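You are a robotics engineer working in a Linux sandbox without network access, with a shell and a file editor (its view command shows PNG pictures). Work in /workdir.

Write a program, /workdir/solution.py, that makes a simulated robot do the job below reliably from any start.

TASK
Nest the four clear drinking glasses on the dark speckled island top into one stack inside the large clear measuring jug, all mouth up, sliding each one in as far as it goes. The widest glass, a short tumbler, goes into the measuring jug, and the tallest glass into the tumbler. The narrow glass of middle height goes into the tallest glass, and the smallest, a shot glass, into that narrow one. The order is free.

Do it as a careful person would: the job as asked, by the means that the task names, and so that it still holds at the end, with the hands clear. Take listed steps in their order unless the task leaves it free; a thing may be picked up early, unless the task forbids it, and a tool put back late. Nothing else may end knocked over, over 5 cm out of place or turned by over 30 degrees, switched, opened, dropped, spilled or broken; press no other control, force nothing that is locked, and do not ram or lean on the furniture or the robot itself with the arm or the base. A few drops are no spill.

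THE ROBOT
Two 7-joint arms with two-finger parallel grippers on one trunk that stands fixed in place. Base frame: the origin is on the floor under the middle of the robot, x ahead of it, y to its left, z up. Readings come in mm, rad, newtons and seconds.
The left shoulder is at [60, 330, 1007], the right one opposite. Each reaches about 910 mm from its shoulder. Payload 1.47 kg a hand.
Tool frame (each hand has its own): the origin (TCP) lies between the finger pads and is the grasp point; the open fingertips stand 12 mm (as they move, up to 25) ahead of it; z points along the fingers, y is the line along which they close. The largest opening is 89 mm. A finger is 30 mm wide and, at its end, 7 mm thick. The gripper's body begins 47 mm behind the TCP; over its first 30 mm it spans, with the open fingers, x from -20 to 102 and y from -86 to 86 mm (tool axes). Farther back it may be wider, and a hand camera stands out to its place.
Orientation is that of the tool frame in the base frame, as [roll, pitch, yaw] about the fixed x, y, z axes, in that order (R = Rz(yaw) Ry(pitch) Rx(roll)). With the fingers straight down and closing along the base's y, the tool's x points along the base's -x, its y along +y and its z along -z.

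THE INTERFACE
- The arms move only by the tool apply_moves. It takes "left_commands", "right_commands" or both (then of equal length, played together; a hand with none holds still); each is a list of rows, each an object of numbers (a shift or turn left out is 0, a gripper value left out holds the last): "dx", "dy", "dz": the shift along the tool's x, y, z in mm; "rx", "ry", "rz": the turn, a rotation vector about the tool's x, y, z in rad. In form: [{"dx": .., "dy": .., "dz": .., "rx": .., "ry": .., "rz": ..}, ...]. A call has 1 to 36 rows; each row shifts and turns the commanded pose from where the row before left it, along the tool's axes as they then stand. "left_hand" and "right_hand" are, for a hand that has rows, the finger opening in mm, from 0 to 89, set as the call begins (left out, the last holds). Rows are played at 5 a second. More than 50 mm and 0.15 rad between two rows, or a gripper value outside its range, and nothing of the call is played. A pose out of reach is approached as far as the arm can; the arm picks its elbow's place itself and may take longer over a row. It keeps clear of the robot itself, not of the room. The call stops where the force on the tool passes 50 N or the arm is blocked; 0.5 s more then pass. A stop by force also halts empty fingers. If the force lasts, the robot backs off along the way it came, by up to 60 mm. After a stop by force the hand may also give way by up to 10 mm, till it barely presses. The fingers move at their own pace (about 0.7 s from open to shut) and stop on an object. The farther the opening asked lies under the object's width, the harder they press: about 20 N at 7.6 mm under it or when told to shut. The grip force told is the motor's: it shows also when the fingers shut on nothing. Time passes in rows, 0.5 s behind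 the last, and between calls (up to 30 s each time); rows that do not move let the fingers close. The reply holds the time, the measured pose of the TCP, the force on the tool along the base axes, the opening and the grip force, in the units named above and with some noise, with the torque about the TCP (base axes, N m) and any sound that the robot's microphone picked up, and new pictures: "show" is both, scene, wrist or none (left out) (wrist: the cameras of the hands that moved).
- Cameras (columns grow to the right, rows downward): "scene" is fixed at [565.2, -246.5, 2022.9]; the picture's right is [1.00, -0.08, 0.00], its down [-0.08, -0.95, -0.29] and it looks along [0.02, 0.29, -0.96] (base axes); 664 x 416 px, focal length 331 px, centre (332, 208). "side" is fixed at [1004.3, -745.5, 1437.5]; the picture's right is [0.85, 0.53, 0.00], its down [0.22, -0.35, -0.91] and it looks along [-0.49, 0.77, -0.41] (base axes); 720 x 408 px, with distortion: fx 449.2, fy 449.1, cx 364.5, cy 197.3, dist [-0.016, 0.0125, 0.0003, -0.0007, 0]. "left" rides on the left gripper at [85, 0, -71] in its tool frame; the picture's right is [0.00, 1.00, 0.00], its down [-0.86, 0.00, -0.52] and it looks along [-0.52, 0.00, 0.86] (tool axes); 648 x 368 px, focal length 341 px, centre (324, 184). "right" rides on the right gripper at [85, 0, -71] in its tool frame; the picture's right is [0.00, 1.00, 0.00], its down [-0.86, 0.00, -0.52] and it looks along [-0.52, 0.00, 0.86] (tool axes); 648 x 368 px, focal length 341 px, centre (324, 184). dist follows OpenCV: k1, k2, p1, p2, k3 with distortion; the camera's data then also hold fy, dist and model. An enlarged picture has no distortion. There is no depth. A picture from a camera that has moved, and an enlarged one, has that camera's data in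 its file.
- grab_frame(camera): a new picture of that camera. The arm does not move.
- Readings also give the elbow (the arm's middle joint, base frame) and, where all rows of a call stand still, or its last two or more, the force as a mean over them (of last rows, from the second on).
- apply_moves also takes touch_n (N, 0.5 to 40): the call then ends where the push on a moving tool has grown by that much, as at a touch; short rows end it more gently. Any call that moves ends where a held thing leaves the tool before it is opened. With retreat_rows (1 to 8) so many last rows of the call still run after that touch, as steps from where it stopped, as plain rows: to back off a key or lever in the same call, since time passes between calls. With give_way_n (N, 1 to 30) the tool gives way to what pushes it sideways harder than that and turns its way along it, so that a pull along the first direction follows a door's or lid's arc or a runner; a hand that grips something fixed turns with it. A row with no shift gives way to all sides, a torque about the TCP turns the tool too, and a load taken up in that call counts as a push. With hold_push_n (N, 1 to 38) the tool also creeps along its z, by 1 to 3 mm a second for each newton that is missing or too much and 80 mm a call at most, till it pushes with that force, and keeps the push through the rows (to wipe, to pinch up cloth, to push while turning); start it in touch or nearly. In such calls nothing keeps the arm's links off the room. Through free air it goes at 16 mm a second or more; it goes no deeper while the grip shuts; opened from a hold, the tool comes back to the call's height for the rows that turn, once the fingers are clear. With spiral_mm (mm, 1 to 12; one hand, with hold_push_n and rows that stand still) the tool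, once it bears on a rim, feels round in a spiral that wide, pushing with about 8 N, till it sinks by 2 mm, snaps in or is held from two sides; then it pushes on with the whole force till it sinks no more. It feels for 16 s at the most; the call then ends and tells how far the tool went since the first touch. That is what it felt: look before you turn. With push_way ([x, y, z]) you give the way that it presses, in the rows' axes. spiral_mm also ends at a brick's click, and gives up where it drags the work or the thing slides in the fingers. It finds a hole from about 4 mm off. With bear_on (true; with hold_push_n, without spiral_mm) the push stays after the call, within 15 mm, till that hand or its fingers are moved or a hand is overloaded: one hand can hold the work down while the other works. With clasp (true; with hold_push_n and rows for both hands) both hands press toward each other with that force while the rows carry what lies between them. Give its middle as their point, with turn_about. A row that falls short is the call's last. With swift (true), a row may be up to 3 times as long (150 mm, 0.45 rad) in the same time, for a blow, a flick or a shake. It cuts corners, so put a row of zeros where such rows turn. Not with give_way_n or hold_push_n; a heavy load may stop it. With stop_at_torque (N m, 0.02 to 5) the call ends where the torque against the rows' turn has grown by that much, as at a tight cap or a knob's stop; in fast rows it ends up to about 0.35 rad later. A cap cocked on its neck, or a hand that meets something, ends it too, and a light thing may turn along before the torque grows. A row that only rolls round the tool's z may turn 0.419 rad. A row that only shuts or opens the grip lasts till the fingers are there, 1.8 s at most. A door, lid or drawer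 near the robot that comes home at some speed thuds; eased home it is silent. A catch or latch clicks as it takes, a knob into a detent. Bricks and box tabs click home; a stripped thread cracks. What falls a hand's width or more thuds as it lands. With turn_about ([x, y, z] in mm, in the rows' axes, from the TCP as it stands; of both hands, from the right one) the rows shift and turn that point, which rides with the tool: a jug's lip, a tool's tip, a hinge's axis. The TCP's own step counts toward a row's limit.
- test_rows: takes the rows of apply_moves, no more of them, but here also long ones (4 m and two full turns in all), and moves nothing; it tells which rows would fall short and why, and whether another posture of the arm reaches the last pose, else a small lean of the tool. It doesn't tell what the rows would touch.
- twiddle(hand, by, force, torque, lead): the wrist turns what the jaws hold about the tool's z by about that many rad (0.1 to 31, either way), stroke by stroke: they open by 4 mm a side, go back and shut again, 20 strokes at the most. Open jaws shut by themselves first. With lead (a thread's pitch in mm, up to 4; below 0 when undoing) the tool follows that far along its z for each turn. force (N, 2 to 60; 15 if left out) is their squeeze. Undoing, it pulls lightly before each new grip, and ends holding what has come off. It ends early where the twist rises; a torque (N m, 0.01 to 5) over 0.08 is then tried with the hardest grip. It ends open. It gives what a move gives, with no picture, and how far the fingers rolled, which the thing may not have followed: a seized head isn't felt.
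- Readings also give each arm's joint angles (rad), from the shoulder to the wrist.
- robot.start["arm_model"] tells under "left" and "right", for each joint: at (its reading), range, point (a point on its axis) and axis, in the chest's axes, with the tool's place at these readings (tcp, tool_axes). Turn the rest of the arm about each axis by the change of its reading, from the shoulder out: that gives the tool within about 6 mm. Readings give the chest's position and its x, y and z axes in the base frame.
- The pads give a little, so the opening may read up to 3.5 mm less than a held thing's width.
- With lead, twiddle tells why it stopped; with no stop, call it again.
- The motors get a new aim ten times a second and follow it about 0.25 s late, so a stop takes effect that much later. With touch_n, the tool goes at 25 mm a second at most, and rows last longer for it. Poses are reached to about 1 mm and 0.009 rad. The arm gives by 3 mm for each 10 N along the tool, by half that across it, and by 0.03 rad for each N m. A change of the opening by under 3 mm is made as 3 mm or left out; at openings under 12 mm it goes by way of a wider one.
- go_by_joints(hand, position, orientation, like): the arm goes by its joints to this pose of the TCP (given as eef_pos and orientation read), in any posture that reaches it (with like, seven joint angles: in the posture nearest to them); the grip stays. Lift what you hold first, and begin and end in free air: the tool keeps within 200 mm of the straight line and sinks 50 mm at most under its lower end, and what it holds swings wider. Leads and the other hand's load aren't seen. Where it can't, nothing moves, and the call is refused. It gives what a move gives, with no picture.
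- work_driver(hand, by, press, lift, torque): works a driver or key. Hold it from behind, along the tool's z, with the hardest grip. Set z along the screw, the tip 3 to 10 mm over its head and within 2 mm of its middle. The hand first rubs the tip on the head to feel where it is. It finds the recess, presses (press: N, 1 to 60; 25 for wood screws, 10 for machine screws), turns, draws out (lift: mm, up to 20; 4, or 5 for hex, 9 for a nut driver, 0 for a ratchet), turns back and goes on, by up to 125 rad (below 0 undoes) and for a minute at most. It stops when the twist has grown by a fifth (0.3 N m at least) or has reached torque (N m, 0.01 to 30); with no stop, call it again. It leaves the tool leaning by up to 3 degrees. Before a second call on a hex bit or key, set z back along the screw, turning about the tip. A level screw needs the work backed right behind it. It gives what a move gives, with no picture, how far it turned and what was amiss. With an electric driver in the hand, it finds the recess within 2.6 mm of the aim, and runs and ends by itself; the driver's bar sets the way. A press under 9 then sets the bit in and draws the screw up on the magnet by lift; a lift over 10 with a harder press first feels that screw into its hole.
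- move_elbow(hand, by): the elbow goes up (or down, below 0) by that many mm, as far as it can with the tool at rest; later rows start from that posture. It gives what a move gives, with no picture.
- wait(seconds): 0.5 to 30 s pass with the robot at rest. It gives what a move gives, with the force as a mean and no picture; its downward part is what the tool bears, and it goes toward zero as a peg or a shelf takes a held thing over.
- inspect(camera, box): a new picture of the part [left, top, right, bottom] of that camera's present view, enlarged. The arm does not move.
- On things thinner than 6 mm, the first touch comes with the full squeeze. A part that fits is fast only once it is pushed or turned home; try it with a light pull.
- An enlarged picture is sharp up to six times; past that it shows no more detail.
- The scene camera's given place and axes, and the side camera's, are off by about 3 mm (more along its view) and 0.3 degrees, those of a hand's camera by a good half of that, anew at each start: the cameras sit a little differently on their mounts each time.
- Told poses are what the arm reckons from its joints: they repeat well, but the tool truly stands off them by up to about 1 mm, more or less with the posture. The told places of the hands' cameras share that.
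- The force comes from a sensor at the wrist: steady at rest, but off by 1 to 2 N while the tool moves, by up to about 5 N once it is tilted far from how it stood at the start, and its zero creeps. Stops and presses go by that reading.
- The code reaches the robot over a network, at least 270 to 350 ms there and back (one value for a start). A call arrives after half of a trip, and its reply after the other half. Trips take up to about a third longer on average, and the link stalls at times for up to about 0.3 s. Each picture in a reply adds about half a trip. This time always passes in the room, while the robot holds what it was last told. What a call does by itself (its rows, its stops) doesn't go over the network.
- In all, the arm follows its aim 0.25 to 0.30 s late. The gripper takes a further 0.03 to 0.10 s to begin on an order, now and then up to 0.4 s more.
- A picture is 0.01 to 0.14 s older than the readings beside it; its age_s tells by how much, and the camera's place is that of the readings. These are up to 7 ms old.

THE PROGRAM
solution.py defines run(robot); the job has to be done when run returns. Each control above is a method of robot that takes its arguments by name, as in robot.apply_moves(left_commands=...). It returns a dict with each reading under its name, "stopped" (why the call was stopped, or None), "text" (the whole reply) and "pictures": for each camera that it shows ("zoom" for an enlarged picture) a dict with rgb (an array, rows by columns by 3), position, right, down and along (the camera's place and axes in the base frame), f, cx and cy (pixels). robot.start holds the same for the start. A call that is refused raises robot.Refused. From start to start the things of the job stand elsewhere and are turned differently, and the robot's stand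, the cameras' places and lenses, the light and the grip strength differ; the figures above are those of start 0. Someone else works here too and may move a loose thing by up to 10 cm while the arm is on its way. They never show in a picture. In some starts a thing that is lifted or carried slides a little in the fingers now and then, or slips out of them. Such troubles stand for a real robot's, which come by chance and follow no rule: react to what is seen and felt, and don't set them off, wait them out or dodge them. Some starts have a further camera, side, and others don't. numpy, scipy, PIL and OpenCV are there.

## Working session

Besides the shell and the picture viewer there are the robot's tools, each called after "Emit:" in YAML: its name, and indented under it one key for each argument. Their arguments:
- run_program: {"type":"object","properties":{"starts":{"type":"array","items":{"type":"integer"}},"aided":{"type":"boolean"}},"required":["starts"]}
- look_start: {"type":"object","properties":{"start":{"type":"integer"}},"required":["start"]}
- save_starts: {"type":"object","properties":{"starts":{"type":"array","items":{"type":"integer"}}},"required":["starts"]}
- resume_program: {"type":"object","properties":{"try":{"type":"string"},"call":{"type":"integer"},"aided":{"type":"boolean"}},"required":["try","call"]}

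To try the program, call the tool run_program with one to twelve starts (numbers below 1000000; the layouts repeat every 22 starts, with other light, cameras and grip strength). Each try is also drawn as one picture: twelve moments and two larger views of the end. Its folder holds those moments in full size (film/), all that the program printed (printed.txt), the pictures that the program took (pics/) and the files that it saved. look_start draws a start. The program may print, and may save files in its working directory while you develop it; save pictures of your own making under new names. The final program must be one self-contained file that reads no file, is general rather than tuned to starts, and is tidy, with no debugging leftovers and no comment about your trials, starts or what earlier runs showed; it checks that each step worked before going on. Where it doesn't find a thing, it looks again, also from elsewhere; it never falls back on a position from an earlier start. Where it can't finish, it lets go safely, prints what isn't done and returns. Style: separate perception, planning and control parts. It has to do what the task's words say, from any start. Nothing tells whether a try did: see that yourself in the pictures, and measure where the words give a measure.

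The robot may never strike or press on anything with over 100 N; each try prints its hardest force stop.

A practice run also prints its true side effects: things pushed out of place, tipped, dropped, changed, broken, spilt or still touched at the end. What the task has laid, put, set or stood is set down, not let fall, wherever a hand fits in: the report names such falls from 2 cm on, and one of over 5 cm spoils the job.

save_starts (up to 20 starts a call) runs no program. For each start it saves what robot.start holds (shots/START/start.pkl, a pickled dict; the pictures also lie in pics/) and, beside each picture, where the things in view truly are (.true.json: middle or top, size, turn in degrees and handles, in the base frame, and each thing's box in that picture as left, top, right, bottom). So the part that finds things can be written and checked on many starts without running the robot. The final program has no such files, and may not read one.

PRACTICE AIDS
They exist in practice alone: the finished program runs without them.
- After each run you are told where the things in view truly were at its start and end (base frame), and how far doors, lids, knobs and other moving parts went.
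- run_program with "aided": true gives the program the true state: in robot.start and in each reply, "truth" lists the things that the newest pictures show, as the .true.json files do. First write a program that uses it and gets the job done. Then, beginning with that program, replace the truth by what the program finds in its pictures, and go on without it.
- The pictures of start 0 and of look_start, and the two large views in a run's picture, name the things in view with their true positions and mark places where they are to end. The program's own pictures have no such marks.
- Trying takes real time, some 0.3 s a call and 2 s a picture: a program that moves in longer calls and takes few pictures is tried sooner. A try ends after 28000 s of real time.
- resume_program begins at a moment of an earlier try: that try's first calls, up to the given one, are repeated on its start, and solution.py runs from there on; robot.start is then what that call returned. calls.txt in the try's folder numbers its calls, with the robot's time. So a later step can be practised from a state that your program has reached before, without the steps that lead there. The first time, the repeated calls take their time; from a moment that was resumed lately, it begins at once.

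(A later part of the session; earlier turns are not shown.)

```bash
cd /workdir && cat src/b_perc.py
```

```text
# ----------------------------------------------------------------------------
# Perception
# ----------------------------------------------------------------------------

GLASS_TINT = np.array([-0.85, 1.0, 0.0], np.float32)   # pale green rims and feet
JUG_HAZE = np.array([-0.45, 0.0, 1.0], np.float32)     # grey haze, blind to specks
SPOKES = heading(np.arange(0.0, 360.0, 10.0))
RING = np.pad(SPOKES, ((0, 0), (0, 1)))


@dataclass(frozen=True)
class Grid:
    """Level raster; arrays on it are indexed [x, y]."""
    origin: np.ndarray
    shape: tuple
    step: float

    @staticmethod
    def between(low, high, step):
        counts = np.ceil((np.asarray(high) - low) / step).astype(int) + 1
        return Grid(np.asarray(low, float), tuple(np.maximum(counts, 1)), step)

    @staticmethod
    def around(xy, half, step):
        return Grid.between(np.asarray(xy) - half, np.asarray(xy) + half, step)

    def padded(self, cells):
        shape = tuple(n + 2 * cells for n in self.shape)
        return Grid(self.origin - cells * self.step, shape, self.step)

    def place(self, index):
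        return self.origin + self.step * np.asarray(index, float)

    def places(self):
        return self.place(np.moveaxis(np.indices(self.shape), 0, -1))

    def read(self, values, xy):
        """The values of the cells nearest to the places xy."""
        index = np.rint((xy - self.origin) / self.step).astype(int)
        index = np.clip(index, 0, np.array(self.shape) - 1)
        return values[index[..., 0], index[..., 1]]


WORK_LOW, WORK_HIGH = np.array([-100.0, -1280.0]), np.array([1160.0, 1280.0])


class View:
    """A picture with its camera. Pixels that the own fingers hide are NaN."""

    def __init__(self, picture, tool=None):
        self.position = np.asarray(picture["position"], float)
        lens = np.array([[picture["f"], 0, picture["cx"] - 0.5],
                         [0, picture["f"], picture["cy"] - 0.5], [0, 0, 1]])
        self.rays = lens @ np.array([picture[k] for k in ("right", "down", "along")])
        self.rgb = np.array(picture["rgb"], np.float32)
        self.rgb[..., 1] += 3 * np.maximum(self.rgb[..., 1] - 245, 0)   # clipped green
        self.f = picture["f"]
        self.on_hand = tool is not None
        if self.on_hand:
            self.whole = View(picture)
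            self._hide_fingers(*tool)

    def _hide_fingers(self, tcp, axes, gap):
        hidden = np.zeros(self.rgb.shape[:2], np.uint8)
        tip = fingertip(gap)
        for side, (half, thick, short) in itertools.product(
                (-1, 1), ((17, 9, -2), (11, 15, 8), (16, 40, 38))):
            box = itertools.product((-half, half),
                                    (side * (gap / 2 - 1), side * (gap / 2 + thick)),
                                    (tip - short, -45))
            outline = self.project(tcp + np.array(list(box)) @ axes.T)
            cv2.fillConvexPoly(hidden, cv2.convexHull(outline.astype(np.int32)), 1)
        self.rgb[hidden > 0] = np.nan

    def hide_rim(self, middle, radius):
        ring = self.project(middle + RING * radius)
        width = int(2 * RIM_WIDTH * self.f / length(middle - self.position))
        hidden = np.zeros(self.rgb.shape[:2], np.uint8)
        cv2.polylines(hidden, [np.rint(ring).astype(np.int32)], True, 1, width)
        self.rgb[hidden > 0] = np.nan

    def highlights(self):
        """A view whose first two colours tell, from 0 to 1, where there is a thin
        line and where a patch of the glasses' tint."""
        view, tint = copy.copy(self), self.rgb @ GLASS_TINT
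        view.rgb = self.rgb * 0
        for channel, size in enumerate((4.0, 30.0)):
            side = 2 * int(size / self.pixel_size(TOP_Z) + 0.5) + 1
            lead = ndimage.white_tophat(np.nan_to_num(tint), side)
            view.rgb[..., channel] += ndimage.maximum_filter(np.clip(lead / 20 - 0.5, 0, 1), 3)
        return view

    def project(self, points):
        seen = (points - self.position) @ self.rays.T
        return seen[..., :2] / np.maximum(seen[..., 2:], 1.0)

    def cast(self, xy, height):
        """The spots of the top that lie behind points so high above it."""
        above = self.position[2] - TOP_Z
        return self.position[:2] + (xy - self.position[:2]) * above / (above - height)

    def pixel_size(self, z):
        return (self.position[2] - z) / self.f

    def sample(self, points, weights):
        """A mix of the colours, read where a 2-D array of points is seen."""
        at = self.project(points).astype(np.float32)
        return cv2.remap(self.rgb @ weights, at, None, cv2.INTER_LINEAR,
                         borderValue=np.nan)

    def level_image(self, grid, z, weights):
        """A mix of the colours, as if all that is seen lay at height z."""
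        image = self.rgb @ weights
        coarser = grid.step / self.pixel_size(z)
        if coarser > 1.2:
            image = cv2.GaussianBlur(image, (0, 0), 0.4 * coarser)
        corner = np.r_[grid.origin, z] - self.position
        warp = self.rays @ np.c_[[0, grid.step, 0], [grid.step, 0, 0], corner]
        return cv2.warpPerspective(image, warp, grid.shape[::-1], borderValue=np.nan,
                                   flags=cv2.INTER_LINEAR | cv2.WARP_INVERSE_MAP)

    def extent(self):
        """Lowest and highest (x, y) of the work area that the picture shows."""
        rows, columns = self.rgb.shape[:2]
        corners = np.array(list(itertools.product((0, columns), (0, rows), (1,))))
        rays = corners @ np.linalg.inv(self.rays).T
        steps = (TOP_Z - self.position[2]) / np.minimum(rays[:, 2:], -0.3)
        spots = np.clip(self.position[:2] + rays[:, :2] * steps, WORK_LOW, WORK_HIGH)
        return spots.min(axis=0), spots.max(axis=0)


def circle_score(view, grid, z, weights, bright, darks, contrast):
    """For each centre on the grid: on which share of the spokes the picture is
    brighter at the radius `bright` than at all the radii `darks`."""
    pad = int(max(bright, *darks) / grid.step) + 2
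    image = view.level_image(grid.padded(pad), z, weights)

    def at(offset):
        i, j = pad + np.rint(offset / grid.step).astype(int)
        return image[i:i + grid.shape[0], j:j + grid.shape[1]]

    total = np.zeros(grid.shape, np.float32)
    seen = np.zeros(grid.shape, np.float32)
    for spoke in SPOKES:
        ground = np.maximum.reduce([at(spoke * dark) for dark in darks])
        vote = np.clip((at(spoke * bright) - ground) / contrast - 0.25, 0.0, 1.0)
        known = ~np.isnan(vote)
        np.add(total, vote, out=total, where=known)
        seen += known
    return total / np.maximum(seen, 0.7 * len(SPOKES))


def rim_score(view, grid, vessel, z):
    blur = max(view.pixel_size(z), grid.step)
    if vessel is JUG:
        return circle_score(view, grid, z, JUG_HAZE, JUG.radius - 1 - 0.5 * blur,
                            [JUG.radius + 1.5 + 1.5 * blur], 12.0)
    ring, width = vessel.ring_radius, 2.8 + 1.2 * blur
    return circle_score(view, grid, z - 1, GLASS_TINT, ring,
                        [ring - width, ring + width], 12.0)


def foot_score(view, grid, vessel, z):
    blur = max(view.pixel_size(z), grid.step)
    foot = vessel.foot_radius
    if vessel is JUG:
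        return circle_score(view, grid, z + 2, JUG_HAZE, foot - 2 - blur,
                            [foot + 2 + 1.5 * blur], 8.0)
    return circle_score(view, grid, z + 6, GLASS_TINT, foot - 2 - blur,
                        [foot + 3 + 1.5 * blur], 14.0)


def standing_score(view, grid, vessel):
    """How well the vessel, standing on the top, fits at each place (0 to 1)."""
    return np.sqrt(rim_score(view, grid, vessel, TOP_Z + vessel.height)
                   * foot_score(view, grid, vessel, TOP_Z))


def band_score(view, grid, rims):
    """The same for a nest of glasses, given as {glass: height of its rim}. Its
    upper rims merge into one band, of which only the two edges are tested."""
    beyond = 0.8 + 1.2 * max(view.pixel_size(max(rims.values())), grid.step)

    def edge(glass, radius, way):
        return circle_score(view, grid, rims[glass] - 1, GLASS_TINT, radius - 1.3 * way,
                            [radius + beyond * way], 14.0)

    band = [glass for glass, z in rims.items() if z > max(rims.values()) - 25]
    outer = edge(band[0], band[0].ring_radius + RIM_WIDTH / 2, 1)
    inner = edge(band[-1], band[-1].ring_radius - RIM_WIDTH / 2, -1)
    play = int(1.5 / grid.step) if len(band) > 1 else 0
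    return np.sqrt(outer * ndimage.maximum_filter(inner, 2 * play + 1))


def peaks(score, grid, count):
    """The best (score, place) pairs that lie well apart."""
    score = cv2.GaussianBlur(score, (0, 0), 0.6)
    reach = int(30 / grid.step)
    found = []
    for _ in range(count):
        i, j = np.unravel_index(np.argmax(score), score.shape)
        found.append((float(score[i, j]), grid.place((i, j))))
        score[max(i - reach, 0):i + reach, max(j - reach, 0):j + reach] = 0
    return found
```

```bash
cd /workdir && cat src/c_perc2.py
```

```text
SURE_SCORE = 0.62


class Spotter:
    """Collects evidence from many views on where the vessels stand. `nests`
    gives, for each vessel sought, the rim heights of the glasses of its nest."""

    def __init__(self, nests, views):
        self.nests = nests
        self.sightings = {vessel: [] for vessel in nests}
        for view in views:
            self.add(view)

    def add(self, view):
        grid = Grid.between(*view.extent(), 1.5)
        for vessel, rims in self.nests.items():
            fit = (band_score(view, grid, rims) if len(rims) > 1
                   else standing_score(view, grid, vessel))
            self.sightings[vessel] += [(*peak, view.on_hand) for peak in peaks(fit, grid, 4)]

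    def _guesses(self, vessel):
        """(support, place, sure) for each place, the best supported first."""
        left = sorted(self.sightings[vessel], key=lambda s: -s[0])
        guesses = []
        while left:
            middle = left[0][1]
            group = [s for s in left if length(s[1] - middle) < 20]
            left = [s for s in left if length(s[1] - middle) >= 20]
            close = [s for s in group if s[2] and s[0] >= SURE_SCORE]
            second = group[1][0] if len(group) > 1 else 0.0
            place = np.mean([s[1] for s in close], axis=0) if close else middle
            guesses.append((group[0][0] + 0.3 * second, place, bool(close)))
        return sorted(guesses, key=lambda guess: -guess[0])[:5]

    def verdict(self):
        """{vessel: (place, sure)} for the vessels that get a place of their own;
        only the tumbler may share the jug's."""
        def merit(choice):
            clash = any(length(a[1] - b[1]) < 42 and (one, other) != (JUG, TUMBLER)
                        for (one, a), (other, b) in itertools.combinations(choice, 2))
            return -1.0 if clash else sum(guess[0] ** 3 for _, guess in choice)

        options = [[*self._guesses(vessel), None] for vessel in self.nests]
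        choices = ([(vessel, guess) for vessel, guess in zip(self.nests, guesses) if guess]
                   for guesses in itertools.product(*options))
        return {vessel: guess[1:] for vessel, guess in max(choices, key=merit)}

    def missing(self):
        """The vessels that have not been seen for sure."""
        verdict = self.verdict()
        return [v for v in self.nests if v not in verdict or not verdict[v][1]]


def best_band(view, rims, grid):
    """(sharpness, score, place) of the best fit of a nest's rims on the grid."""
    score = band_score(view, grid, rims)
    sharpness, place = peaks(cv2.GaussianBlur(score, (0, 0), 1.2), grid, 1)[0]
    return sharpness, float(grid.read(score, place)), place


def find_rim(view, rims, xy, half):
    """Where a glass or a nest of glasses stands, if that is near xy, or None."""
    _, score, place = best_band(view, rims, Grid.around(xy, half, 0.7))
    return place if score > (0.45 if length(place - xy) < 20 else 0.6) else None


def find_held_rim(view, glass, guess):
    """The middle of the rim of the glass in the hand, or None if it isn't made out."""
    grid = Grid.around(guess[:2], 12.0, 0.7)
    fits = [(*best_band(view.whole, {glass: z}, grid), z)
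            for z in guess[2] + np.arange(6.0, -20.0, -2.0)]
    _, score, place, z = max(fits, key=lambda fit: fit[0])
    return np.r_[place, z] if score > 0.4 else None


def find_held_tilt(view, glass, rim, azimuth):
    """How far a held glass's foot has swung out toward the azimuth, from under
    the middle of its rim; zero if the foot can't be made out."""
    grid, drop = Grid.around(rim[:2], 24.0, 0.7), glass.height - 7
    score = np.minimum(*(circle_score(view, grid, rim[2] - drop, GLASS_TINT, within,
                                      [glass.foot_radius + 1.5], 14.0)
                         for within in (glass.foot_radius - 2.5, glass.foot_radius - 8)))
    _, place = peaks(cv2.GaussianBlur(score, (0, 0), 2.0), grid, 1)[0]
    if grid.read(score, place) < 0.45:
        return 0.0
    return bearing((drop, (place - rim[:2]) @ heading(azimuth)))


def lying_hoops(glass, way):
    """Points round the rim and round the foot of a glass that lies with its mouth
    toward the bearing `way`, from the spot of the top under its middle."""
    hoops = []
    for along in (glass.height / 2 - 1.5, 4.0 - glass.height / 2):
        radius = glass.radius_at(along)
        across, up = SPOKES[::2].T * (radius - RIM_WIDTH / 2)
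        hoops.append(np.c_[along * heading(way) + np.outer(across, heading(way + 90)),
                           radius + up])
    return np.array(hoops)


def find_lying(views, glass):
    """(place of its middle, bearing of its mouth) if the glass lies on its side
    somewhere on the top, or None."""
    grid = Grid.between(WORK_LOW, WORK_HIGH, 2.5)
    pad = int((glass.height / 2 + glass.radius) / grid.step)
    views = [view.highlights() for view in views if view.on_hand]

    @cache
    def evidence(channel, level):
        images = np.array([view.level_image(grid.padded(pad), TOP_Z + level * grid.step,
                                            np.eye(3, dtype=np.float32)[channel])
                           for view in views])
        seen = np.count_nonzero(~np.isnan(images), axis=0)
        return np.float32(np.nansum(images, axis=0) / np.maximum(seen, 3))

    def share(channel, hoop):
        return sum(evidence(channel, level)[pad + i:, pad + j:][:grid.shape[0], :grid.shape[1]]
                   for i, j, level in np.rint(hoop / grid.step).astype(int)) / len(hoop)

    fits = []
    for way in np.arange(0.0, 360.0, 3.0):
        rim, foot = lying_hoops(glass, way)
        fits.append((*peaks(np.sqrt(share(0, rim) * share(1, foot)), grid, 1)[0], way))
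    score, place, way = max(fits, key=lambda fit: fit[0])
    return (place, way) if score > SURE_SCORE else None


def find_jug(view, xy, half, empty=True):
    """Where the jug stands, if that is near xy, or None."""
    grid = Grid.around(xy, half, 0.8)
    score = rim_score(view, grid, JUG, TOP_Z + JUG.height)
    if empty:
        foot = ndimage.maximum_filter(foot_score(view, grid, JUG, TOP_Z), 3)
        score = 0.65 * score + 0.35 * foot
    best, place = peaks(score, grid, 1)[0]
    return place if best > 0.5 else None


def find_handle(views, xy):
    """The bearing of the jug's handle."""
    angles = np.arange(0.0, 360.0, 2.0)
    bars = xy + heading(angles)[:, None] * np.arange(70.0, 97.0, 2.0)[:, None]
    aside = 17.0 * heading(angles + 90)[:, None]
    height = np.full((*bars.shape[:2], 1), TOP_Z + HANDLE_HEIGHT - 4)
    votes = np.zeros(len(angles))
    for view in views:
        on, left, right = (view.sample(np.concatenate([bars + shift, height], axis=-1),
                                       JUG_HAZE) for shift in (0.0, aside, -aside))
        lead = np.nan_to_num(on - np.maximum(left, right))
        votes += np.clip(lead / 15.0, 0.0, 1.0).mean(axis=1) ** 2
    return float(angles[ndimage.gaussian_filter1d(votes, 2.0, mode="wrap").argmax()])


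class Pattern:
    """The fine pattern that a view shows on the plane of the island top."""

    STEP = 2.0

    def __init__(self, view, grid):
        self.view = view
        warm = view.level_image(grid, TOP_Z, np.array([1.0, 0.3, -0.3], np.float32))
        seen = ~np.isnan(warm)
        tone = np.log(np.maximum(np.nan_to_num(warm), 0) + 25)
        detail = cv2.GaussianBlur(tone, (0, 0), 0.9) - cv2.GaussianBlur(tone, (0, 0), 3)
        power = cv2.GaussianBlur(detail ** 2, (0, 0), 4)
        self.seen = ndimage.minimum_filter(seen, 7)
        self.detail = (detail / np.sqrt(power + 4e-4) * self.seen).astype(np.float32)
        self.bare = np.zeros(grid.shape, bool)

    def _alignment(self, other):
        """The small warp that lays the other's pattern on this one, or None."""
        half, slack = 12, 9
        both = ndimage.minimum_filter(self.seen & other.seen, 2 * half)
        here, there, far = [], [], half + slack
        for i, j in np.argwhere(both[far:-far:14, far:-far:14]) * 14 + far:
            match = cv2.matchTemplate(other.detail[i - far:i + far, j - far:j + far],
                                      self.detail[i - half:i + half, j - half:j + half],
                                      cv2.TM_CCOEFF_NORMED)
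            _, best, _, (column, row) = cv2.minMaxLoc(match)
            if best > 0.7 and np.count_nonzero(match > 0.7 * best) < 14:
                here.append((j, i))
                there.append((j + column - slack, i + row - slack))
        if len(here) < 10:
            return None
        return cv2.estimateAffine2D(np.float32(here), np.float32(there),
                                    ransacReprojThreshold=1.5)[0]

    def compare(self, other):
        """Marks as bare, in both views, where they show the same specks."""
        warp = self._alignment(other)
        if warp is None:
            return
        size = self.detail.shape[::-1]
        moved = cv2.warpAffine(other.detail, warp, size,
                               flags=cv2.INTER_LINEAR | cv2.WARP_INVERSE_MAP)
        both, own, others = (cv2.GaussianBlur(image, (0, 0), 2.6) for image in
                             (self.detail * moved, self.detail ** 2, moved ** 2))
        same = both > 0.82 * np.sqrt(own * others) + 0.03
        same = cv2.morphologyEx(same.astype(np.uint8), cv2.MORPH_OPEN, disc(5))
        self.bare |= same > 0
        other.bare |= cv2.warpAffine(same, warp, size, flags=cv2.INTER_NEAREST) > 0


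def disc(radius):
    return cv2.getStructuringElement(cv2.MORPH_ELLIPSE, (2 * radius + 1,) * 2)


def cover(grid, xy, margin):
    """Which cells lie within the margin of the convex hull of the places xy."""
    hull = cv2.convexHull(np.rint((xy - grid.origin) / grid.step).astype(np.int32))
    mask = cv2.fillConvexPoly(np.zeros(grid.shape[::-1], np.uint8), hull, 1)
    return cv2.dilate(mask, disc(round(margin / grid.step))).T > 0


@dataclass
class Clutter:
    """What is known of the island top besides the five vessels."""
    grid: Grid
    distance: np.ndarray    # to the nearest other thing
    room: np.ndarray        # the same, counting the island's border too


def map_clutter(views, outlines):
    """Where two views agree on the specks, the top is bare and both lines of
    sight are free; what no such line crosses may be something's body.
    `outlines` holds points round each of the vessels, which are left out."""
    places = np.array([points[:, :2].mean(axis=0) for points in outlines])
    fine = Grid.between(places.min(axis=0) - 380, places.max(axis=0) + 380, Pattern.STEP)
    patterns = [Pattern(view, fine) for view in views]
    for one, other in itertools.combinations(patterns, 2):
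        one.compare(other)

    grid = Grid.between(fine.origin, fine.place(fine.shape), 6.0)
    cells = grid.places()
    levels = np.arange(5.0, CLUTTER_HEIGHT - 10, 10.0)
    free = np.zeros((len(levels), *grid.shape), bool)
    for pattern in patterns:
        cast = pattern.view.cast
        sight = pattern.bare.copy()
        for points in outlines:
            sight |= cover(fine, cast(points[:, :2], points[:, 2:] - TOP_Z), 14)
        for k, level in enumerate(levels):
            free[k] |= fine.read(sight, cast(cells, level))

    def distance_to(mask):
        if not mask.any():
            return np.full(grid.shape, np.inf)
        return ndimage.distance_transform_edt(~mask) * grid.step

    bare = fine.read(np.any([pattern.bare for pattern in patterns], axis=0), cells)
    if not bare.any():
        return None
    patches, _ = ndimage.label(distance_to(bare) < 40)
    island = cover(grid, cells[bare & (patches == np.bincount(patches[bare]).argmax())], 0)
    inland = distance_to(~ndimage.binary_erosion(island)) > BORDER_WIDTH
    hidden = inland & ~free
    for points in outlines:
        hidden &= ~cover(grid, points[:, :2], 20)
    feet = ndimage.binary_opening(hidden[0], disc(2))
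    things = hidden.any(axis=0) & (distance_to(feet) < OVERHANG)
    return Clutter(grid, distance_to(things), distance_to(things | ~inland))
```

```bash
cd /workdir && sed -n 1,340p src/d_plan.py
```

```text
# ----------------------------------------------------------------------------
# Planning
# ----------------------------------------------------------------------------

WRIST_BACK, WRIST_ASIDE = 247.0, 76.0   # the wrist joint, from the TCP
ARM_REACH = 644.0                       # shoulder to wrist, all but stretched
ARM_FOLD = 205.0                        # the same, folded up
FILL_REACH = 860.0                      # shoulder to a jug that can still be filled
JUG_NUDGE = 30.0                        # how much nearer a farther jug is stood
JUG_PLAY = 24.0                         # of the stack in the jug, at the most
LEANS = np.arange(10.0, 80.0, 3.0)
RIGHTING_LEANS = (-12.0, -20.0, -28.0)  # for taking a lying glass to stand it up
RELAYING_LEANS = (2.0, 15.0, 30.0, 45.0, 55.0)  # and to lay it elsewhere
SKEWS = (0.0, 8.0, -8.0, 16.0, -16.0, 26.0, -26.0, 38.0, -38.0, 50.0, -50.0)
GRIP_DEPTH = {JUG: 26.0, TUMBLER: 18.0, TALL: 24.0, NARROW: 18.0, SHOT: 18.0}
LEAN_COST = {JUG: 0.3, TUMBLER: 2.5, TALL: 0.8, NARROW: 1.5, SHOT: 0.8}
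LEAST_CLEARANCE = 5.0
LOW_MARGIN = 32.0                       # kept from things when carrying past them
LIFT = 15.0
TIGHT = 9.0                             # the cost of a pick with barely any room


@dataclass(frozen=True)
class Scene:
    """Where the vessels are, which glasses are in the jug, and what else there is."""
    places: dict
    handle: float
    clutter: Clutter
    stack: tuple = ()
    lying: dict = field(default_factory=dict)   # bearings of tipped glasses' mouths
    jug_home: np.ndarray = None     # set while the jug is not where it is to end
    failed: tuple = ()              # grips that have not worked

    @property
    def loose(self):
        return GLASSES[len(self.stack):]

    @property
    def standing(self):
        return [glass for glass in self.loose if glass not in self.lying]

    def rim(self, vessel):
        seat = vessel.seat if vessel in self.stack else 0.0
        return np.r_[self.places[vessel], TOP_Z + seat + vessel.height]

    def outline(self, vessel):
        """Points round the vessel's rim and foot."""
        foot = np.r_[self.places[vessel], TOP_Z]
        if vessel in self.lying:
            return foot + np.concatenate(lying_hoops(vessel, self.lying[vessel]))
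        return np.r_[self.rim(vessel) + RING * vessel.radius, foot + RING * vessel.foot_radius]

    def nest(self, vessel):
        """The vessel and all that are nested with it."""
        return (vessel,) if vessel in self.loose else (JUG, *self.stack)

    def rim_heights(self, vessel):
        return {g: self.rim(g)[2] for g in self.nest(vessel) if g is not JUG}

    def visible_nests(self):
        """{vessel: rim heights} for the stack or the empty jug, and each loose glass."""
        first = TUMBLER if self.stack else JUG
        return {vessel: self.rim_heights(vessel) for vessel in (first, *self.loose)}

    def seen_at(self, vessel, xy):
        """The scene with the vessel at xy, and all shifted that has to go along."""
        slid = vessel in self.stack and length(xy - self.places[JUG]) < JUG_PLAY
        shift = xy - self.places[vessel]
        places = {**self.places, **{v: self.places[v] + shift
                                    for v in (self.stack if slid else self.nest(vessel))}}
        aside = self.jug_home is not None and length(places[JUG] - self.jug_home) > 14
        return replace(self, places=places, jug_home=self.jug_home if aside else None)

    def laid(self, glass, xy, way):
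        return replace(self.seen_at(glass, xy), lying={**self.lying, glass: way})

    def stacked(self, xy):
        """The scene with the next glass in the jug, at xy."""
        stack = (*self.stack, self.loose[0])
        return replace(self, stack=stack, places={**self.places, **dict.fromkeys(stack, xy)})

    def _obstacles(self, xy, skip):
        """(level distance from the points xy, top) for each obstacle."""
        def post(middle, radius, top):
            return np.linalg.norm(xy - middle, axis=-1) - radius, top

        clutter = self.clutter
        yield np.zeros(xy.shape[:-1]), TOP_Z
        yield clutter.grid.read(clutter.distance, xy), TOP_Z + CLUTTER_HEIGHT
        for vessel, place in self.places.items():
            if vessel in self.lying and vessel not in skip:
                for share in (-0.35, 0.0, 0.35):
                    yield post(place + share * vessel.height * heading(self.lying[vessel]),
                               1.2 * vessel.radius, TOP_Z + 2 * vessel.radius)
            elif vessel not in skip:
                yield post(place, vessel.radius, self.rim(vessel)[2])
        if JUG not in skip:
            jug, way = self.places[JUG], heading(self.handle)
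            yield post(jug - way * (SPOUT_REACH - 20), 20, TOP_Z + JUG.height)
            for reach in (HANDLE_REACH - 12, HANDLE_REACH - 30):
                yield post(jug + way * reach, 14, TOP_Z + HANDLE_HEIGHT)

    def clearance(self, points, skip):
        """The least distance between the points and anything not skipped."""
        return min(np.hypot(np.maximum(aside, 0), np.maximum(points[..., 2] - top, 0)).min()
                   for aside, top in self._obstacles(points[..., :2], skip))

    def roof(self, xy, skip, margin):
        """The height of the tallest thing within the margin of each place."""
        return np.max([np.where(aside < margin, top, TOP_Z)
                       for aside, top in self._obstacles(xy, skip)], axis=0)

    def free_spots(self, glass, hands, count):
        """Bare spots for the glass, those best reached by the hands first."""
        cells = self.clutter.grid.places()[self.clutter.room > 20]
        cells = cells[self.roof(cells, (glass,), 85) <= TOP_Z]
        if self.jug_home is not None:
            cells = cells[np.linalg.norm(cells - self.jug_home, axis=-1) > 180]
        effort = np.max([np.abs(np.linalg.norm(cells - SHOULDER[hand][:2], axis=-1) - 560)
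                         for hand in hands], axis=0)
        cells = cells[np.argsort(effort)]
        spots = []
        while len(cells) and len(spots) < count:
            spots.append(cells[0])
            cells = cells[np.linalg.norm(cells - cells[0], axis=-1) > 110]
        return spots

    def jug_sweep(self, spot):
        """The places that the jug passes over on a straight way to the spot."""
        outline = np.r_[SPOKES * SPOUT_REACH, [heading(self.handle) * (HANDLE_REACH + 5)]]
        return np.linspace(self.places[JUG], spot, 12)[2:, None] + outline

    def jug_can_glide(self, spot):
        return (self.clutter.grid.read(self.clutter.room, spot) > 10
                and self.roof(self.jug_sweep(spot), self.nest(JUG), 12).max() <= TOP_Z)


def tool_axes(azimuth, lean):
    """The fingers point down, leaning toward the azimuth, the camera on that side."""
    return Rotation.from_euler("xyz", [180.0, -lean, azimuth], degrees=True).as_matrix()


def turned(vectors, angle):
    """The vectors, turned about the vertical."""
    cos, sin = np.cos(np.radians(angle)), np.sin(np.radians(angle))
    x, y, z = np.moveaxis(vectors, -1, 0)
    return np.stack([x * cos - y * sin, x * sin + y * cos, z + 0 * cos], axis=-1)


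def hand_shape(gap):
    """Points on the fingers, their links, the gripper, its camera and its plug,
    and the wrist, in the tool frame."""
    half, tip = gap / 2, fingertip(gap)
    blocks = (((-15, 15), (half + 7,), (tip, tip - 20, tip - 40)),
              ((-8, 8), (half + 14,), (tip - 10, tip - 25)),
              ((-14, 14), (half + 20,), (tip - 45,)),
              ((-7, 7), (half + 30, half + 42), (tip - 62, tip - 80)),
              ((-25, 25), (0, 25, 52), (-47, -70)),
              ((-36, 36), (0, 25, 48), (-100, -125, -150)),
              ((-57,), (0, 22), (-82, -105, -128)),
              ((68, 104), (17,), (-52, -90)))
    points = [(x, side * y, z) for block in blocks
              for x, y, z in itertools.product(*block) for side in (-1, 1)]
    for radius, z in ((43, -170), (43, -195), (85, -205), (110, -220), (122, -247)):
        points += [(*xy, z) for xy in radius * heading(np.arange(120.0, 241.0, 15.0))]
    return np.array(points, float)


FOREARM = np.array([(back, aside, 0.25 * back - 48) for back in range(0, 301, 25)
                    for aside in (-70, -35, 0, 35, 70)], float)


class Grip:
    """How a hand takes a vessel, at some lean: a glass across its rim, the jug
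    by the wall on its left (side 1) or right (side -1).
    A station (x, y, z, skew) says where the rim's middle is, and how far the
    hand is turned about it from pointing straight away from the shoulder."""

    def __init__(self, hand, vessel, lean, side=0):
        self.hand, self.vessel, self.side = hand, vessel, side
        self.depth = GRIP_DEPTH[vessel]
        self.lift = LIFT if side else self.depth + 10   # clear of a glass left behind
        self.width = JUG_WALL_WIDTH if side else 2 * vessel.radius - 1
        self.open_gap = min(FULL_GAP, self.width + 24)
        self.load = RING[::3] * vessel.radius - vessel.height * UP
        self.set_lean(lean)

    def _tcp_at(self, lean):
        """The TCP from the station: the fingers' lower corner is at the grip's depth."""
        slope = np.tan(np.radians(max(lean, 1.0)))
        ahead = min(self.depth / slope, 2 * FINGER_HALF_WIDTH * np.cos(np.radians(lean)))
        corner = np.array([min((self.depth * slope - ahead) / 2, 4.0),
                           self.side * self.vessel.ring_radius, -self.depth])
        return corner - tool_axes(0.0, lean) @ [-FINGER_HALF_WIDTH, 0, fingertip(self.width)]

    def set_lean(self, lean):
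        self.lean, self.tcp = lean, self._tcp_at(lean)
        axes = tool_axes(0.0, lean)
        self.along = axes[:, 2]
        self.camera = self.tcp + axes @ HAND_CAMERA
        self.wrist = self.tcp - axes @ [WRIST_ASIDE, 0.0, WRIST_BACK]
        self.shape = self.tcp + hand_shape(self.open_gap) @ axes.T

    def is_like(self, other):
        return ((self.hand, self.vessel, self.side) == (other.hand, other.vessel, other.side)
                and abs(self.lean - other.lean) < 5)

    def azimuth(self, stations):
        away = stations[..., :2] - SHOULDER[self.hand][:2]
        return np.degrees(np.arctan2(away[..., 1], away[..., 0])) + stations[..., 3]

    def station(self, rim, azimuth):
        return np.r_[rim, (azimuth - self.azimuth(np.r_[rim, 0.0]) + 180) % 360 - 180]

    def station_of(self, tcp, axes):
        azimuth = bearing(axes[:, 1]) + 90
        return self.station(tcp - turned(self.tcp, azimuth), azimuth)

    def pose(self, station):
        azimuth = self.azimuth(station)
        return station[:3] + turned(self.tcp, azimuth), tool_axes(azimuth, self.lean)

    def shifted(self, station, ahead=0.0, up=0.0):
        azimuth = self.azimuth(station)
        return self.station(station[:3] + np.r_[ahead * heading(azimuth), up], azimuth)

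    def hover(self, station):
        """The station from which the open hand looks at a rim."""
        return self.shifted(station, -30 * np.sin(np.radians(self.lean)), 30 + self.depth)

    def stretch(self, stations):
        """How far the wrist has to be from the shoulder."""
        azimuth = self.azimuth(stations)
        flange = (stations[..., :3] + turned(self.tcp - WRIST_BACK * self.along, azimuth)
                  - SHOULDER[self.hand])
        along = np.sum(flange * turned(self.along, azimuth), axis=-1)
        across = np.sqrt(np.maximum(np.sum(flange ** 2, axis=-1) - along ** 2, 0))
        return np.hypot(along, across - WRIST_ASIDE)

    def body(self, stations, loaded=False):
        """Points on the hand, the forearm and the held glass, for each station."""
        shape = np.r_[self.shape, self.load] if loaded else self.shape
        azimuth, rims = self.azimuth(stations)[:, None], stations[:, None, :3]
        wrist = rims + turned(self.wrist, azimuth)
        home = SHOULDER[self.hand] - wrist
        back = np.degrees(np.arctan2(home[..., 1], home[..., 0]))
        return np.concatenate([rims + turned(shape, azimuth),
                               wrist + turned(FOREARM, back)], axis=1)


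class BodyGrip(Grip):
    """How a hand takes a lying glass: across its body, leaning along it. `mouth`
    is 0 where the mouth points along the hand's azimuth, else 180. The station
    is the glass's own height above its lowest point, over its middle. When the
    hand's lean is changed, the glass turns with it."""

    def __init__(self, hand, glass, lean, mouth):
        self.mouth, self.first_lean = mouth, lean
        self.offset = -np.sign(lean) * (glass.height / 2 - min(glass.height / 3, 36.0))
        super().__init__(hand, glass, lean)
        self.depth = glass.height - glass.radius + 18
        self.lift, self.open_gap = LIFT, 2 * glass.radius + 11
        self.width = 2 * glass.radius_at(-self.offset if mouth else self.offset)
        self.load = np.concatenate(np.linspace(*lying_hoops(glass, mouth), 4)) - glass.height * UP

    def _tcp_at(self, lean):
        glass, (cos, sin) = self.vessel, heading(lean - self.first_lean)
        middle = glass.height * (sin / 2 - 1) + glass.radius_at(0.0) * cos
        return np.array([self.offset * cos - 9 * sin, 0, middle + self.offset * sin + 9 * cos])

    def hover(self, station):
        return self.shifted(station, up=self.vessel.radius + 28)

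    def righting(self):
        """The grips that lead on from this one till the glass is upright, if any do."""
        upright, grips = self.first_lean + 87.5, []
        if not self.mouth and upright < LEANS[-1]:
            for lean in np.linspace(self.first_lean, upright, 7):
                grips.append(copy.copy(self))
                grips[-1].set_lean(lean)
        return grips


def grips_for(vessel):
    sides = (1, -1) if vessel is JUG else (0,)
    return [Grip(hand, vessel, lean, side)
            for lean, hand, side in itertools.product(LEANS, SHOULDER, sides)]


def high_way(grip, corners, height):
    """Stations along the corners, at that height or as high as the arm gets."""
    way = np.concatenate([np.linspace(a, b, int(length((b - a)[:2]) / 12) + 2)
                          for a, b in zip(corners, corners[1:])])
    heights = np.arange(height, TOP_Z, -3.0)
    columns = np.repeat(way[:, None], len(heights), axis=1)
    columns[..., 2] = heights
    way[:, 2] = heights[np.maximum(grip.stretch(columns), ARM_REACH + 2).argmin(axis=1)]
    return way


def headroom(scene, grip, way, loaded, margin):
    """How far the hand and its load are above everything, at each station."""
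    points = grip.body(way, loaded)
    roof = scene.roof(points[..., :2], (grip.vessel,) if loaded else (), margin)
    return (points[..., 2] - roof).min(axis=1)


def free_ways(scene, grip, start, end, loaded):
    """Ways from above start to above end, over everything. Where the arm can't
    reach that high, they run lower, if need be round things."""
    tallest = max(scene.rim(vessel)[2] for vessel in VESSELS)
    height = tallest + (grip.vessel.height + 23 if loaded else grip.depth + 35)
    bends = [[]] + [[base + np.r_[reach * way, 0, 0]] for reach in (70, 140, 220)
                    for base in (start, end) for way in SPOKES[::3]]
    for bend in bends:
        way = high_way(grip, [start, *bend, end], height)
        if (grip.stretch(way).max() <= ARM_REACH + 2
                and headroom(scene, grip, way, loaded, 10).min() > 6):
            yield way


def steps(points):
    return np.linalg.norm(np.diff(points, axis=0, prepend=points[:1]), axis=1)


def lowered(scene, grip, way, ends):
    """A loaded way, brought down as far as things and the heights of its two ends
    allow, so that a glass that slips has not far to fall. It rises only once."""
    run = np.cumsum(steps(way[:, :2]))
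    margin = np.minimum(5 + 0.4 * np.minimum(run, run[-1] - run), LOW_MARGIN)[:, None]
    need = np.maximum(way[:, 2] - headroom(scene, grip, way, True, margin) + 16,
                      TOP_Z + grip.vessel.height + grip.lift)
    need[[0, -1]] = np.maximum(need[[0, -1]], ends)
    need = np.max(need - 4 * np.abs(run[:, None] - run), axis=1)
    need = np.minimum(np.maximum.accumulate(need), np.maximum.accumulate(need[::-1])[::-1])
    return np.c_[way[:, :2], np.minimum(need, way[:, 2]), way[:, 3]]
```

```bash
cd /workdir && sed -n 341,680p src/d_plan.py
```

```text
def exposure(scene, grip, way):
    """A loaded way's length, with the parts counting much more on which the glass
    is high up or near the island's edge."""
    high = np.clip((way[:, 2] - TOP_Z - grip.vessel.height - 40) / 50, 0.0, 1.0)
    outside = scene.clutter.grid.read(scene.clutter.room, way[:, :2]) <= 0
    return np.sum(steps(way[:, :3]) * (1 + 4 * np.maximum(high, outside)))


def plan_way(scene, grip, start, end, loaded):
    """The stations of the best way from above start to above end, or None."""
    ways = free_ways(scene, grip, start, end, loaded)
    if not loaded:
        return next(ways, None)
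    if grip.vessel is JUG:
        return np.array([start, end])
    ways = (lowered(scene, grip, way, (start[2], end[2])) for way in ways)
    return min((way for way in ways if grip.stretch(way).min() > ARM_FOLD - 10),
               key=lambda way: exposure(scene, grip, np.r_[[start], way, [end]]), default=None)


def off_centre(grip):
    """How far beyond the jug's middle the tumbler goes, so that a leaning hand
    gets deep enough into the jug's mouth."""
    return float(np.clip(0.6 * (grip.lean - 33), 0.0, 11.0))


def pick_stations(scene, grip, skew):
    """Where the hand looks at the vessel, grips it, and has lifted it."""
    grasp = np.r_[scene.rim(grip.vessel), skew]
    if grip.side:
        from_handle = grip.azimuth(grasp) + 90 * grip.side - scene.handle
        if abs(np.sin(np.radians(from_handle))) < 0.62:     # at the handle or the spout
            return None
    return np.array([grip.hover(grasp), grasp, grip.shifted(grasp, -3.0, grip.lift)])


def put_stations(scene, grip, spot, skew):
    """Where the loaded hand looks at the goal, then its way in, to the end.
    The goal is a spot on the top or, with none, the glass's host."""
    glass = grip.vessel
    if spot is not None:
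        end = np.r_[spot, TOP_Z + glass.height, skew]
        return np.array([grip.shifted(end, up=LIFT), end])
    host = HOST[glass]
    end = np.r_[scene.places[host], TOP_Z + glass.seat + glass.height, skew]
    over = scene.rim(host)[2] + glass.height + 8 - end[2]
    highest = max(scene.rim(v)[2] for v in scene.nest(host)) + glass.height + 10 - end[2]
    if host is JUG:
        entry = [(-15.0, over), (-15.0, over - 25), (off_centre(grip), 42.0),
                 (off_centre(grip), 0.0)]
    elif host is TUMBLER:
        entry = [(-18.0, highest), (0.0, over), (0.0, 0.0)]
    else:
        entry = [(0.0, highest), (0.0, 0.0)]
    return np.array([grip.shifted(end, *step) for step in [(-55.0, highest + 6), *entry]])


def allow_for(grip, put, shift, tilt):
    """The stations of a glass that sits shifted and tilted in the hand: its foot
    is aimed at the host's mouth, and its rim at the end of the way."""
    standing_out = np.clip(put[:, 2:3] - put[-1][2], 0.0, grip.vessel.height)
    swing = standing_out * np.tan(np.radians(tilt)) * heading(grip.azimuth(put[-1]))
    return put - np.pad(swing, ((0, 0), (0, 2))) - np.r_[shift[:2], min(shift[2], 0.0), 0.0]


def station_cost(scene, grip, stations, skip):
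    """How badly the stations suit reach and clearance; infinite if not at all."""
    stretch = grip.stretch(stations)
    if stretch.max() > ARM_REACH or stretch.min() < ARM_FOLD:
        return np.inf
    clearance = scene.clearance(grip.body(stations), skip)
    if clearance < LEAST_CLEARANCE:
        return np.inf
    return 0.12 * max(stretch.max() - 622, 0) + 0.03 * max(28 - clearance, 0) ** 2


def best_stations(scene, grip, stations_at, skip, skews=SKEWS):
    """(cost, stations) for the best of the skews, which come by rising size."""
    best = (np.inf, None)
    for skew in skews:
        cost = 0.05 * abs(skew)
        stations = stations_at(skew) if cost < best[0] else None
        if stations is not None:
            cost += station_cost(scene, grip, stations, skip)
            if cost < best[0]:
                best = (cost, stations)
    return best


def plan_pick(scene, grip, ignored=()):
    return best_stations(scene, grip, partial(pick_stations, scene, grip),
                         scene.nest(grip.vessel) + ignored)


def plan_put(scene, grip, spot, lifted):
    """The jug keeps the turn that it had at the station `lifted`."""
    vessel, skews = grip.vessel, SKEWS
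    if vessel is JUG:
        skews = grip.station(np.r_[spot, TOP_Z], grip.azimuth(lifted))[3:]
    skip = scene.nest(vessel) + (scene.nest(JUG) if spot is None else ())
    return best_stations(scene, grip, partial(put_stations, scene, grip, spot), skip, skews)


def plan_twist(scene, grip, station):
    """The station turned by half a facet, to the side with more room, or None."""
    skews = sorted((station[3] - FACET / 2, station[3] + FACET / 2), key=abs)
    _, turns = best_stations(scene, grip, lambda skew: np.array([[*station[:3], skew]]),
                             scene.nest(grip.vessel), skews)
    return None if turns is None else turns[0]


def plan_clear_look(scene, grip, put):
    """A station farther back, from which the camera sees past the held glass."""
    glass, host = grip.vessel, HOST[grip.vessel]
    ahead, _, above = grip.camera
    drop = above + put[0][2] - scene.rim(host)[2]
    back = ahead + (glass.radius - ahead) * drop / above + host.radius
    return grip.shifted(put[-1], -np.clip(back, 90.0, 240.0), put[0][2] - put[-1][2])


def plan_retreat(scene, grip, station):
    """Stations that take the open hand up out of a nest and back for a look."""
    top = max(scene.rim(v)[2] for v in scene.nest(grip.vessel)) + grip.depth
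    clear = np.r_[station[:2], top + 15, station[3]]
    return [clear, grip.shifted(clear, -40 * np.sin(np.radians(grip.lean)), 45.0)]


@dataclass(order=True)
class Move:
    """A vessel goes to a spot on the top or, with none, into its host."""
    cost: float
    grip: Grip = field(compare=False)
    spot: np.ndarray = field(compare=False)
    pick: np.ndarray = field(compare=False)
    put: np.ndarray = field(compare=False)


def approach_start(grip, station):
    """A station in free air, from which the hand comes to the given one."""
    away = station[:2] - SHOULDER[grip.hand][:2]
    nearest = 400 + 250 * np.sin(np.radians(grip.lean))
    back = np.clip(length(away) - nearest, 0.0, 150.0)
    return np.r_[station[:2] - back * heading(bearing(away)), TOP_Z + 230 + grip.depth,
                 station[3]]


def has_ways(scene, move):
    """Whether the hand gets to the vessel, and with it to the goal."""
    grip, (hover, _, lifted) = move.grip, move.pick
    start = approach_start(grip, hover)
    return (grip.stretch(start) < ARM_REACH
            and plan_way(scene, grip, start, hover, False) is not None
            and plan_way(scene, grip, lifted, move.put[0], True) is not None)


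def plan_move(scene, vessel, spot):
    """The best way to bring the vessel to the spot or into its host, or None."""
    moves = []
    for grip in grips_for(vessel):
        cost = (10 + LEAN_COST[vessel] * (grip.lean / 30) ** 2
                + 3 * sum(map(grip.is_like, scene.failed)))
        if sum(move.cost < cost for move in moves) >= 4:
            continue
        pick_cost, pick = plan_pick(scene, grip)
        if pick is None:
            continue
        put_cost, put = plan_put(scene, grip, spot, pick[2])
        if put is not None:
            moves.append(Move(cost + pick_cost + put_cost, grip, spot, pick, put))
    return next((move for move in sorted(moves) if has_ways(scene, move)), None)


def lying_moves(scene, glass, leans):
    """The moves that lay a lying glass on a bare spot, turned this way or that."""
    spots = {hand: scene.free_spots(glass, [hand], 4) for hand in SHOULDER}
    for hand, lean, mouth in itertools.product(SHOULDER, leans, (0.0, 180.0)):
        grip = BodyGrip(hand, glass, lean, mouth)
        skews = grip.station(scene.rim(glass), scene.lying[glass] - mouth)[3:]
        cost, pick = best_stations(scene, grip, partial(pick_stations, scene, grip),
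                                   (glass,), skews[np.abs(skews) < 150])
        if pick is None:
            continue
        cost += 3 * sum(map(grip.is_like, scene.failed))
        for spot, skew in itertools.product(spots[hand], range(-125, 126, 25)):
            put_cost, put = best_stations(
                scene, grip, partial(put_stations, scene, grip, spot), (glass,), [skew])
            if put is not None:
                yield Move(cost + put_cost + 0.01 * length(spot - pick[1][:2]),
                           grip, spot, pick, put)


def plan_righting(scene, glass):
    """The best move that stands a lying glass up, or None."""
    for move in sorted(lying_moves(scene, glass, RIGHTING_LEANS)):
        grips = move.grip.righting()
        if grips and all(np.isfinite(station_cost(scene, grip, move.put, (glass,)))
                         for grip in grips) and has_ways(scene, move):
            return move
    return None


def plan_relaying(scene, glass):
    """The best move that lays a lying glass so that it can be stood up, or None."""
    for move in sorted(lying_moves(scene, glass, RELAYING_LEANS))[:150]:
        way = move.grip.azimuth(move.put[-1]) + move.grip.mouth
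        if plan_righting(scene.laid(glass, move.spot, way), glass) and has_ways(scene, move):
            return move
    return None


def plan_picking_up(scene, glass):
    return plan_righting(scene, glass) or plan_relaying(scene, glass)


def stand_moves(scene, glass):
    """The moves of a glass to spots where both hands reach it."""
    spots = scene.free_spots(glass, SHOULDER, 4)
    return list(filter(None, (plan_move(scene, glass, spot) for spot in spots)))


def plan_fetch(scene, glass):
    return min(stand_moves(scene, glass), default=None)


def first_step(scene, plan, detours):
    """The first move toward the one that `plan` gives, or None, if so many times
    a glass is stood elsewhere before it; its cost is that of them all."""
    if not detours:
        return plan(scene)
    options = []
    for glass in scene.standing:
        for move in stand_moves(scene, glass):
            rest = first_step(scene.seen_at(glass, move.spot), plan, detours - 1)
            if rest:
                options.append(replace(move, cost=move.cost + rest.cost))
                break
    return min(options, default=None)


def pick_cost(scene, glass, ignored):
    return min(plan_pick(scene, grip, ignored)[0] for grip in grips_for(glass))


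def hemmed_in(scene, jug_place):
    """The glasses that the jug, standing at that place, keeps the hands from."""
    scene = scene.seen_at(JUG, jug_place)
    return [glass for glass in scene.standing
            if pick_cost(scene, glass, GLASSES) > pick_cost(scene, glass, VESSELS) + TIGHT]


def plan_jug_aside(scene, glass):
    """The jug's best move out of the way to the glass, or None."""
    options = []
    for reach, way in itertools.product((70, 110, 150, 190), SPOKES[::2]):
        spot = scene.places[JUG] + reach * way
        if scene.jug_can_glide(spot):
            after = scene.seen_at(JUG, spot)
            cost = min(pick_cost(after, glass, ()), pick_cost(after, glass, GLASSES) + TIGHT)
            options.append((cost + 0.01 * reach, spot))
    moves = []
    for cost, spot in sorted(options, key=lambda option: option[0])[:12]:
        move = plan_move(scene, JUG, spot) if np.isfinite(cost) else None
        if move:
            moves.append(replace(move, cost=move.cost + cost))
    return min(moves, default=None)


def nearer_jug_home(scene):
    """A place a little nearer for a jug too far off to be filled, or None."""
    jug = scene.places[JUG]
    inward = SHOULDER[nearer_hand(jug)][:2] - jug
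    spot = jug + JUG_NUDGE * heading(bearing(inward))
    return spot if length(inward) > FILL_REACH and scene.jug_can_glide(spot) else None


def aims(scene):
    """Planners for what is to be done next, the most pressing first. A glass too
    close behind the jug is fetched while the jug can still be stood aside."""
    for glass in scene.lying:
        yield partial(plan_picking_up, glass=glass)
    if scene.jug_home is not None:
        hemmed, sweep = hemmed_in(scene, scene.jug_home), scene.jug_sweep(scene.jug_home)
        for glass in scene.standing:
            gap = np.linalg.norm(sweep - scene.places[glass], axis=-1).min()
            if glass in hemmed or gap < glass.radius:
                yield partial(plan_fetch, glass=glass)
        yield partial(plan_move, vessel=JUG, spot=scene.jug_home)
        return
    if TALL in scene.loose:
        for glass in hemmed_in(scene, scene.places[JUG]):
            yield partial(plan_jug_aside, glass=glass)
    if scene.loose[0] in scene.standing:
        yield partial(plan_move, vessel=scene.loose[0], spot=None)


def plan_next(scene):
    """The move to make now, or None."""
    moves = (first_step(scene, plan, detours) for plan in aims(scene) for detours in range(3))
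    return next(filter(None, moves), None)


def vantage(hand, xy, lean=43.0):
    """A pose high above everything from which the hand's camera sees a place."""
    away = xy - SHOULDER[hand][:2]
    wrist = tool_axes(0.0, lean) @ [-WRIST_ASIDE, 0.0, -WRIST_BACK]
    z = TOP_Z + 360
    farthest = np.sqrt(600 ** 2 - (z + wrist[2] - SHOULDER[hand][2]) ** 2) - wrist[0]
    reach = np.clip(length(away) - max(60.0, 5.0 * lean - 95), 110 - wrist[0], farthest)
    return (np.r_[SHOULDER[hand][:2] + reach * heading(bearing(away)), z],
            tool_axes(bearing(away), lean))


def rest_pose(hand):
    azimuth = 40.0 if hand == "left" else -40.0
    return (np.r_[SHOULDER[hand][:2] + 340 * heading(azimuth), TOP_Z + 360],
            tool_axes(azimuth, 20.0))


def nearer_hand(xy):
    return min(SHOULDER, key=lambda hand: length(xy - SHOULDER[hand][:2]))


def flanks(xy):
    """Two places left and right of xy, from above which it is seen from both sides."""
    aside = 70.0 * heading(bearing(xy - SHOULDER[nearer_hand(xy)][:2]) + 90)
    return [xy + aside, xy - aside]


def search_places():
    """Places from above which all that the arms reach is seen."""
    return [shoulder[:2] + reach * heading(azimuth * np.sign(shoulder[1]))
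            for shoulder in SHOULDER.values()
            for azimuth in (-20, 5, 30, 55) for reach in (450, 750)]
```

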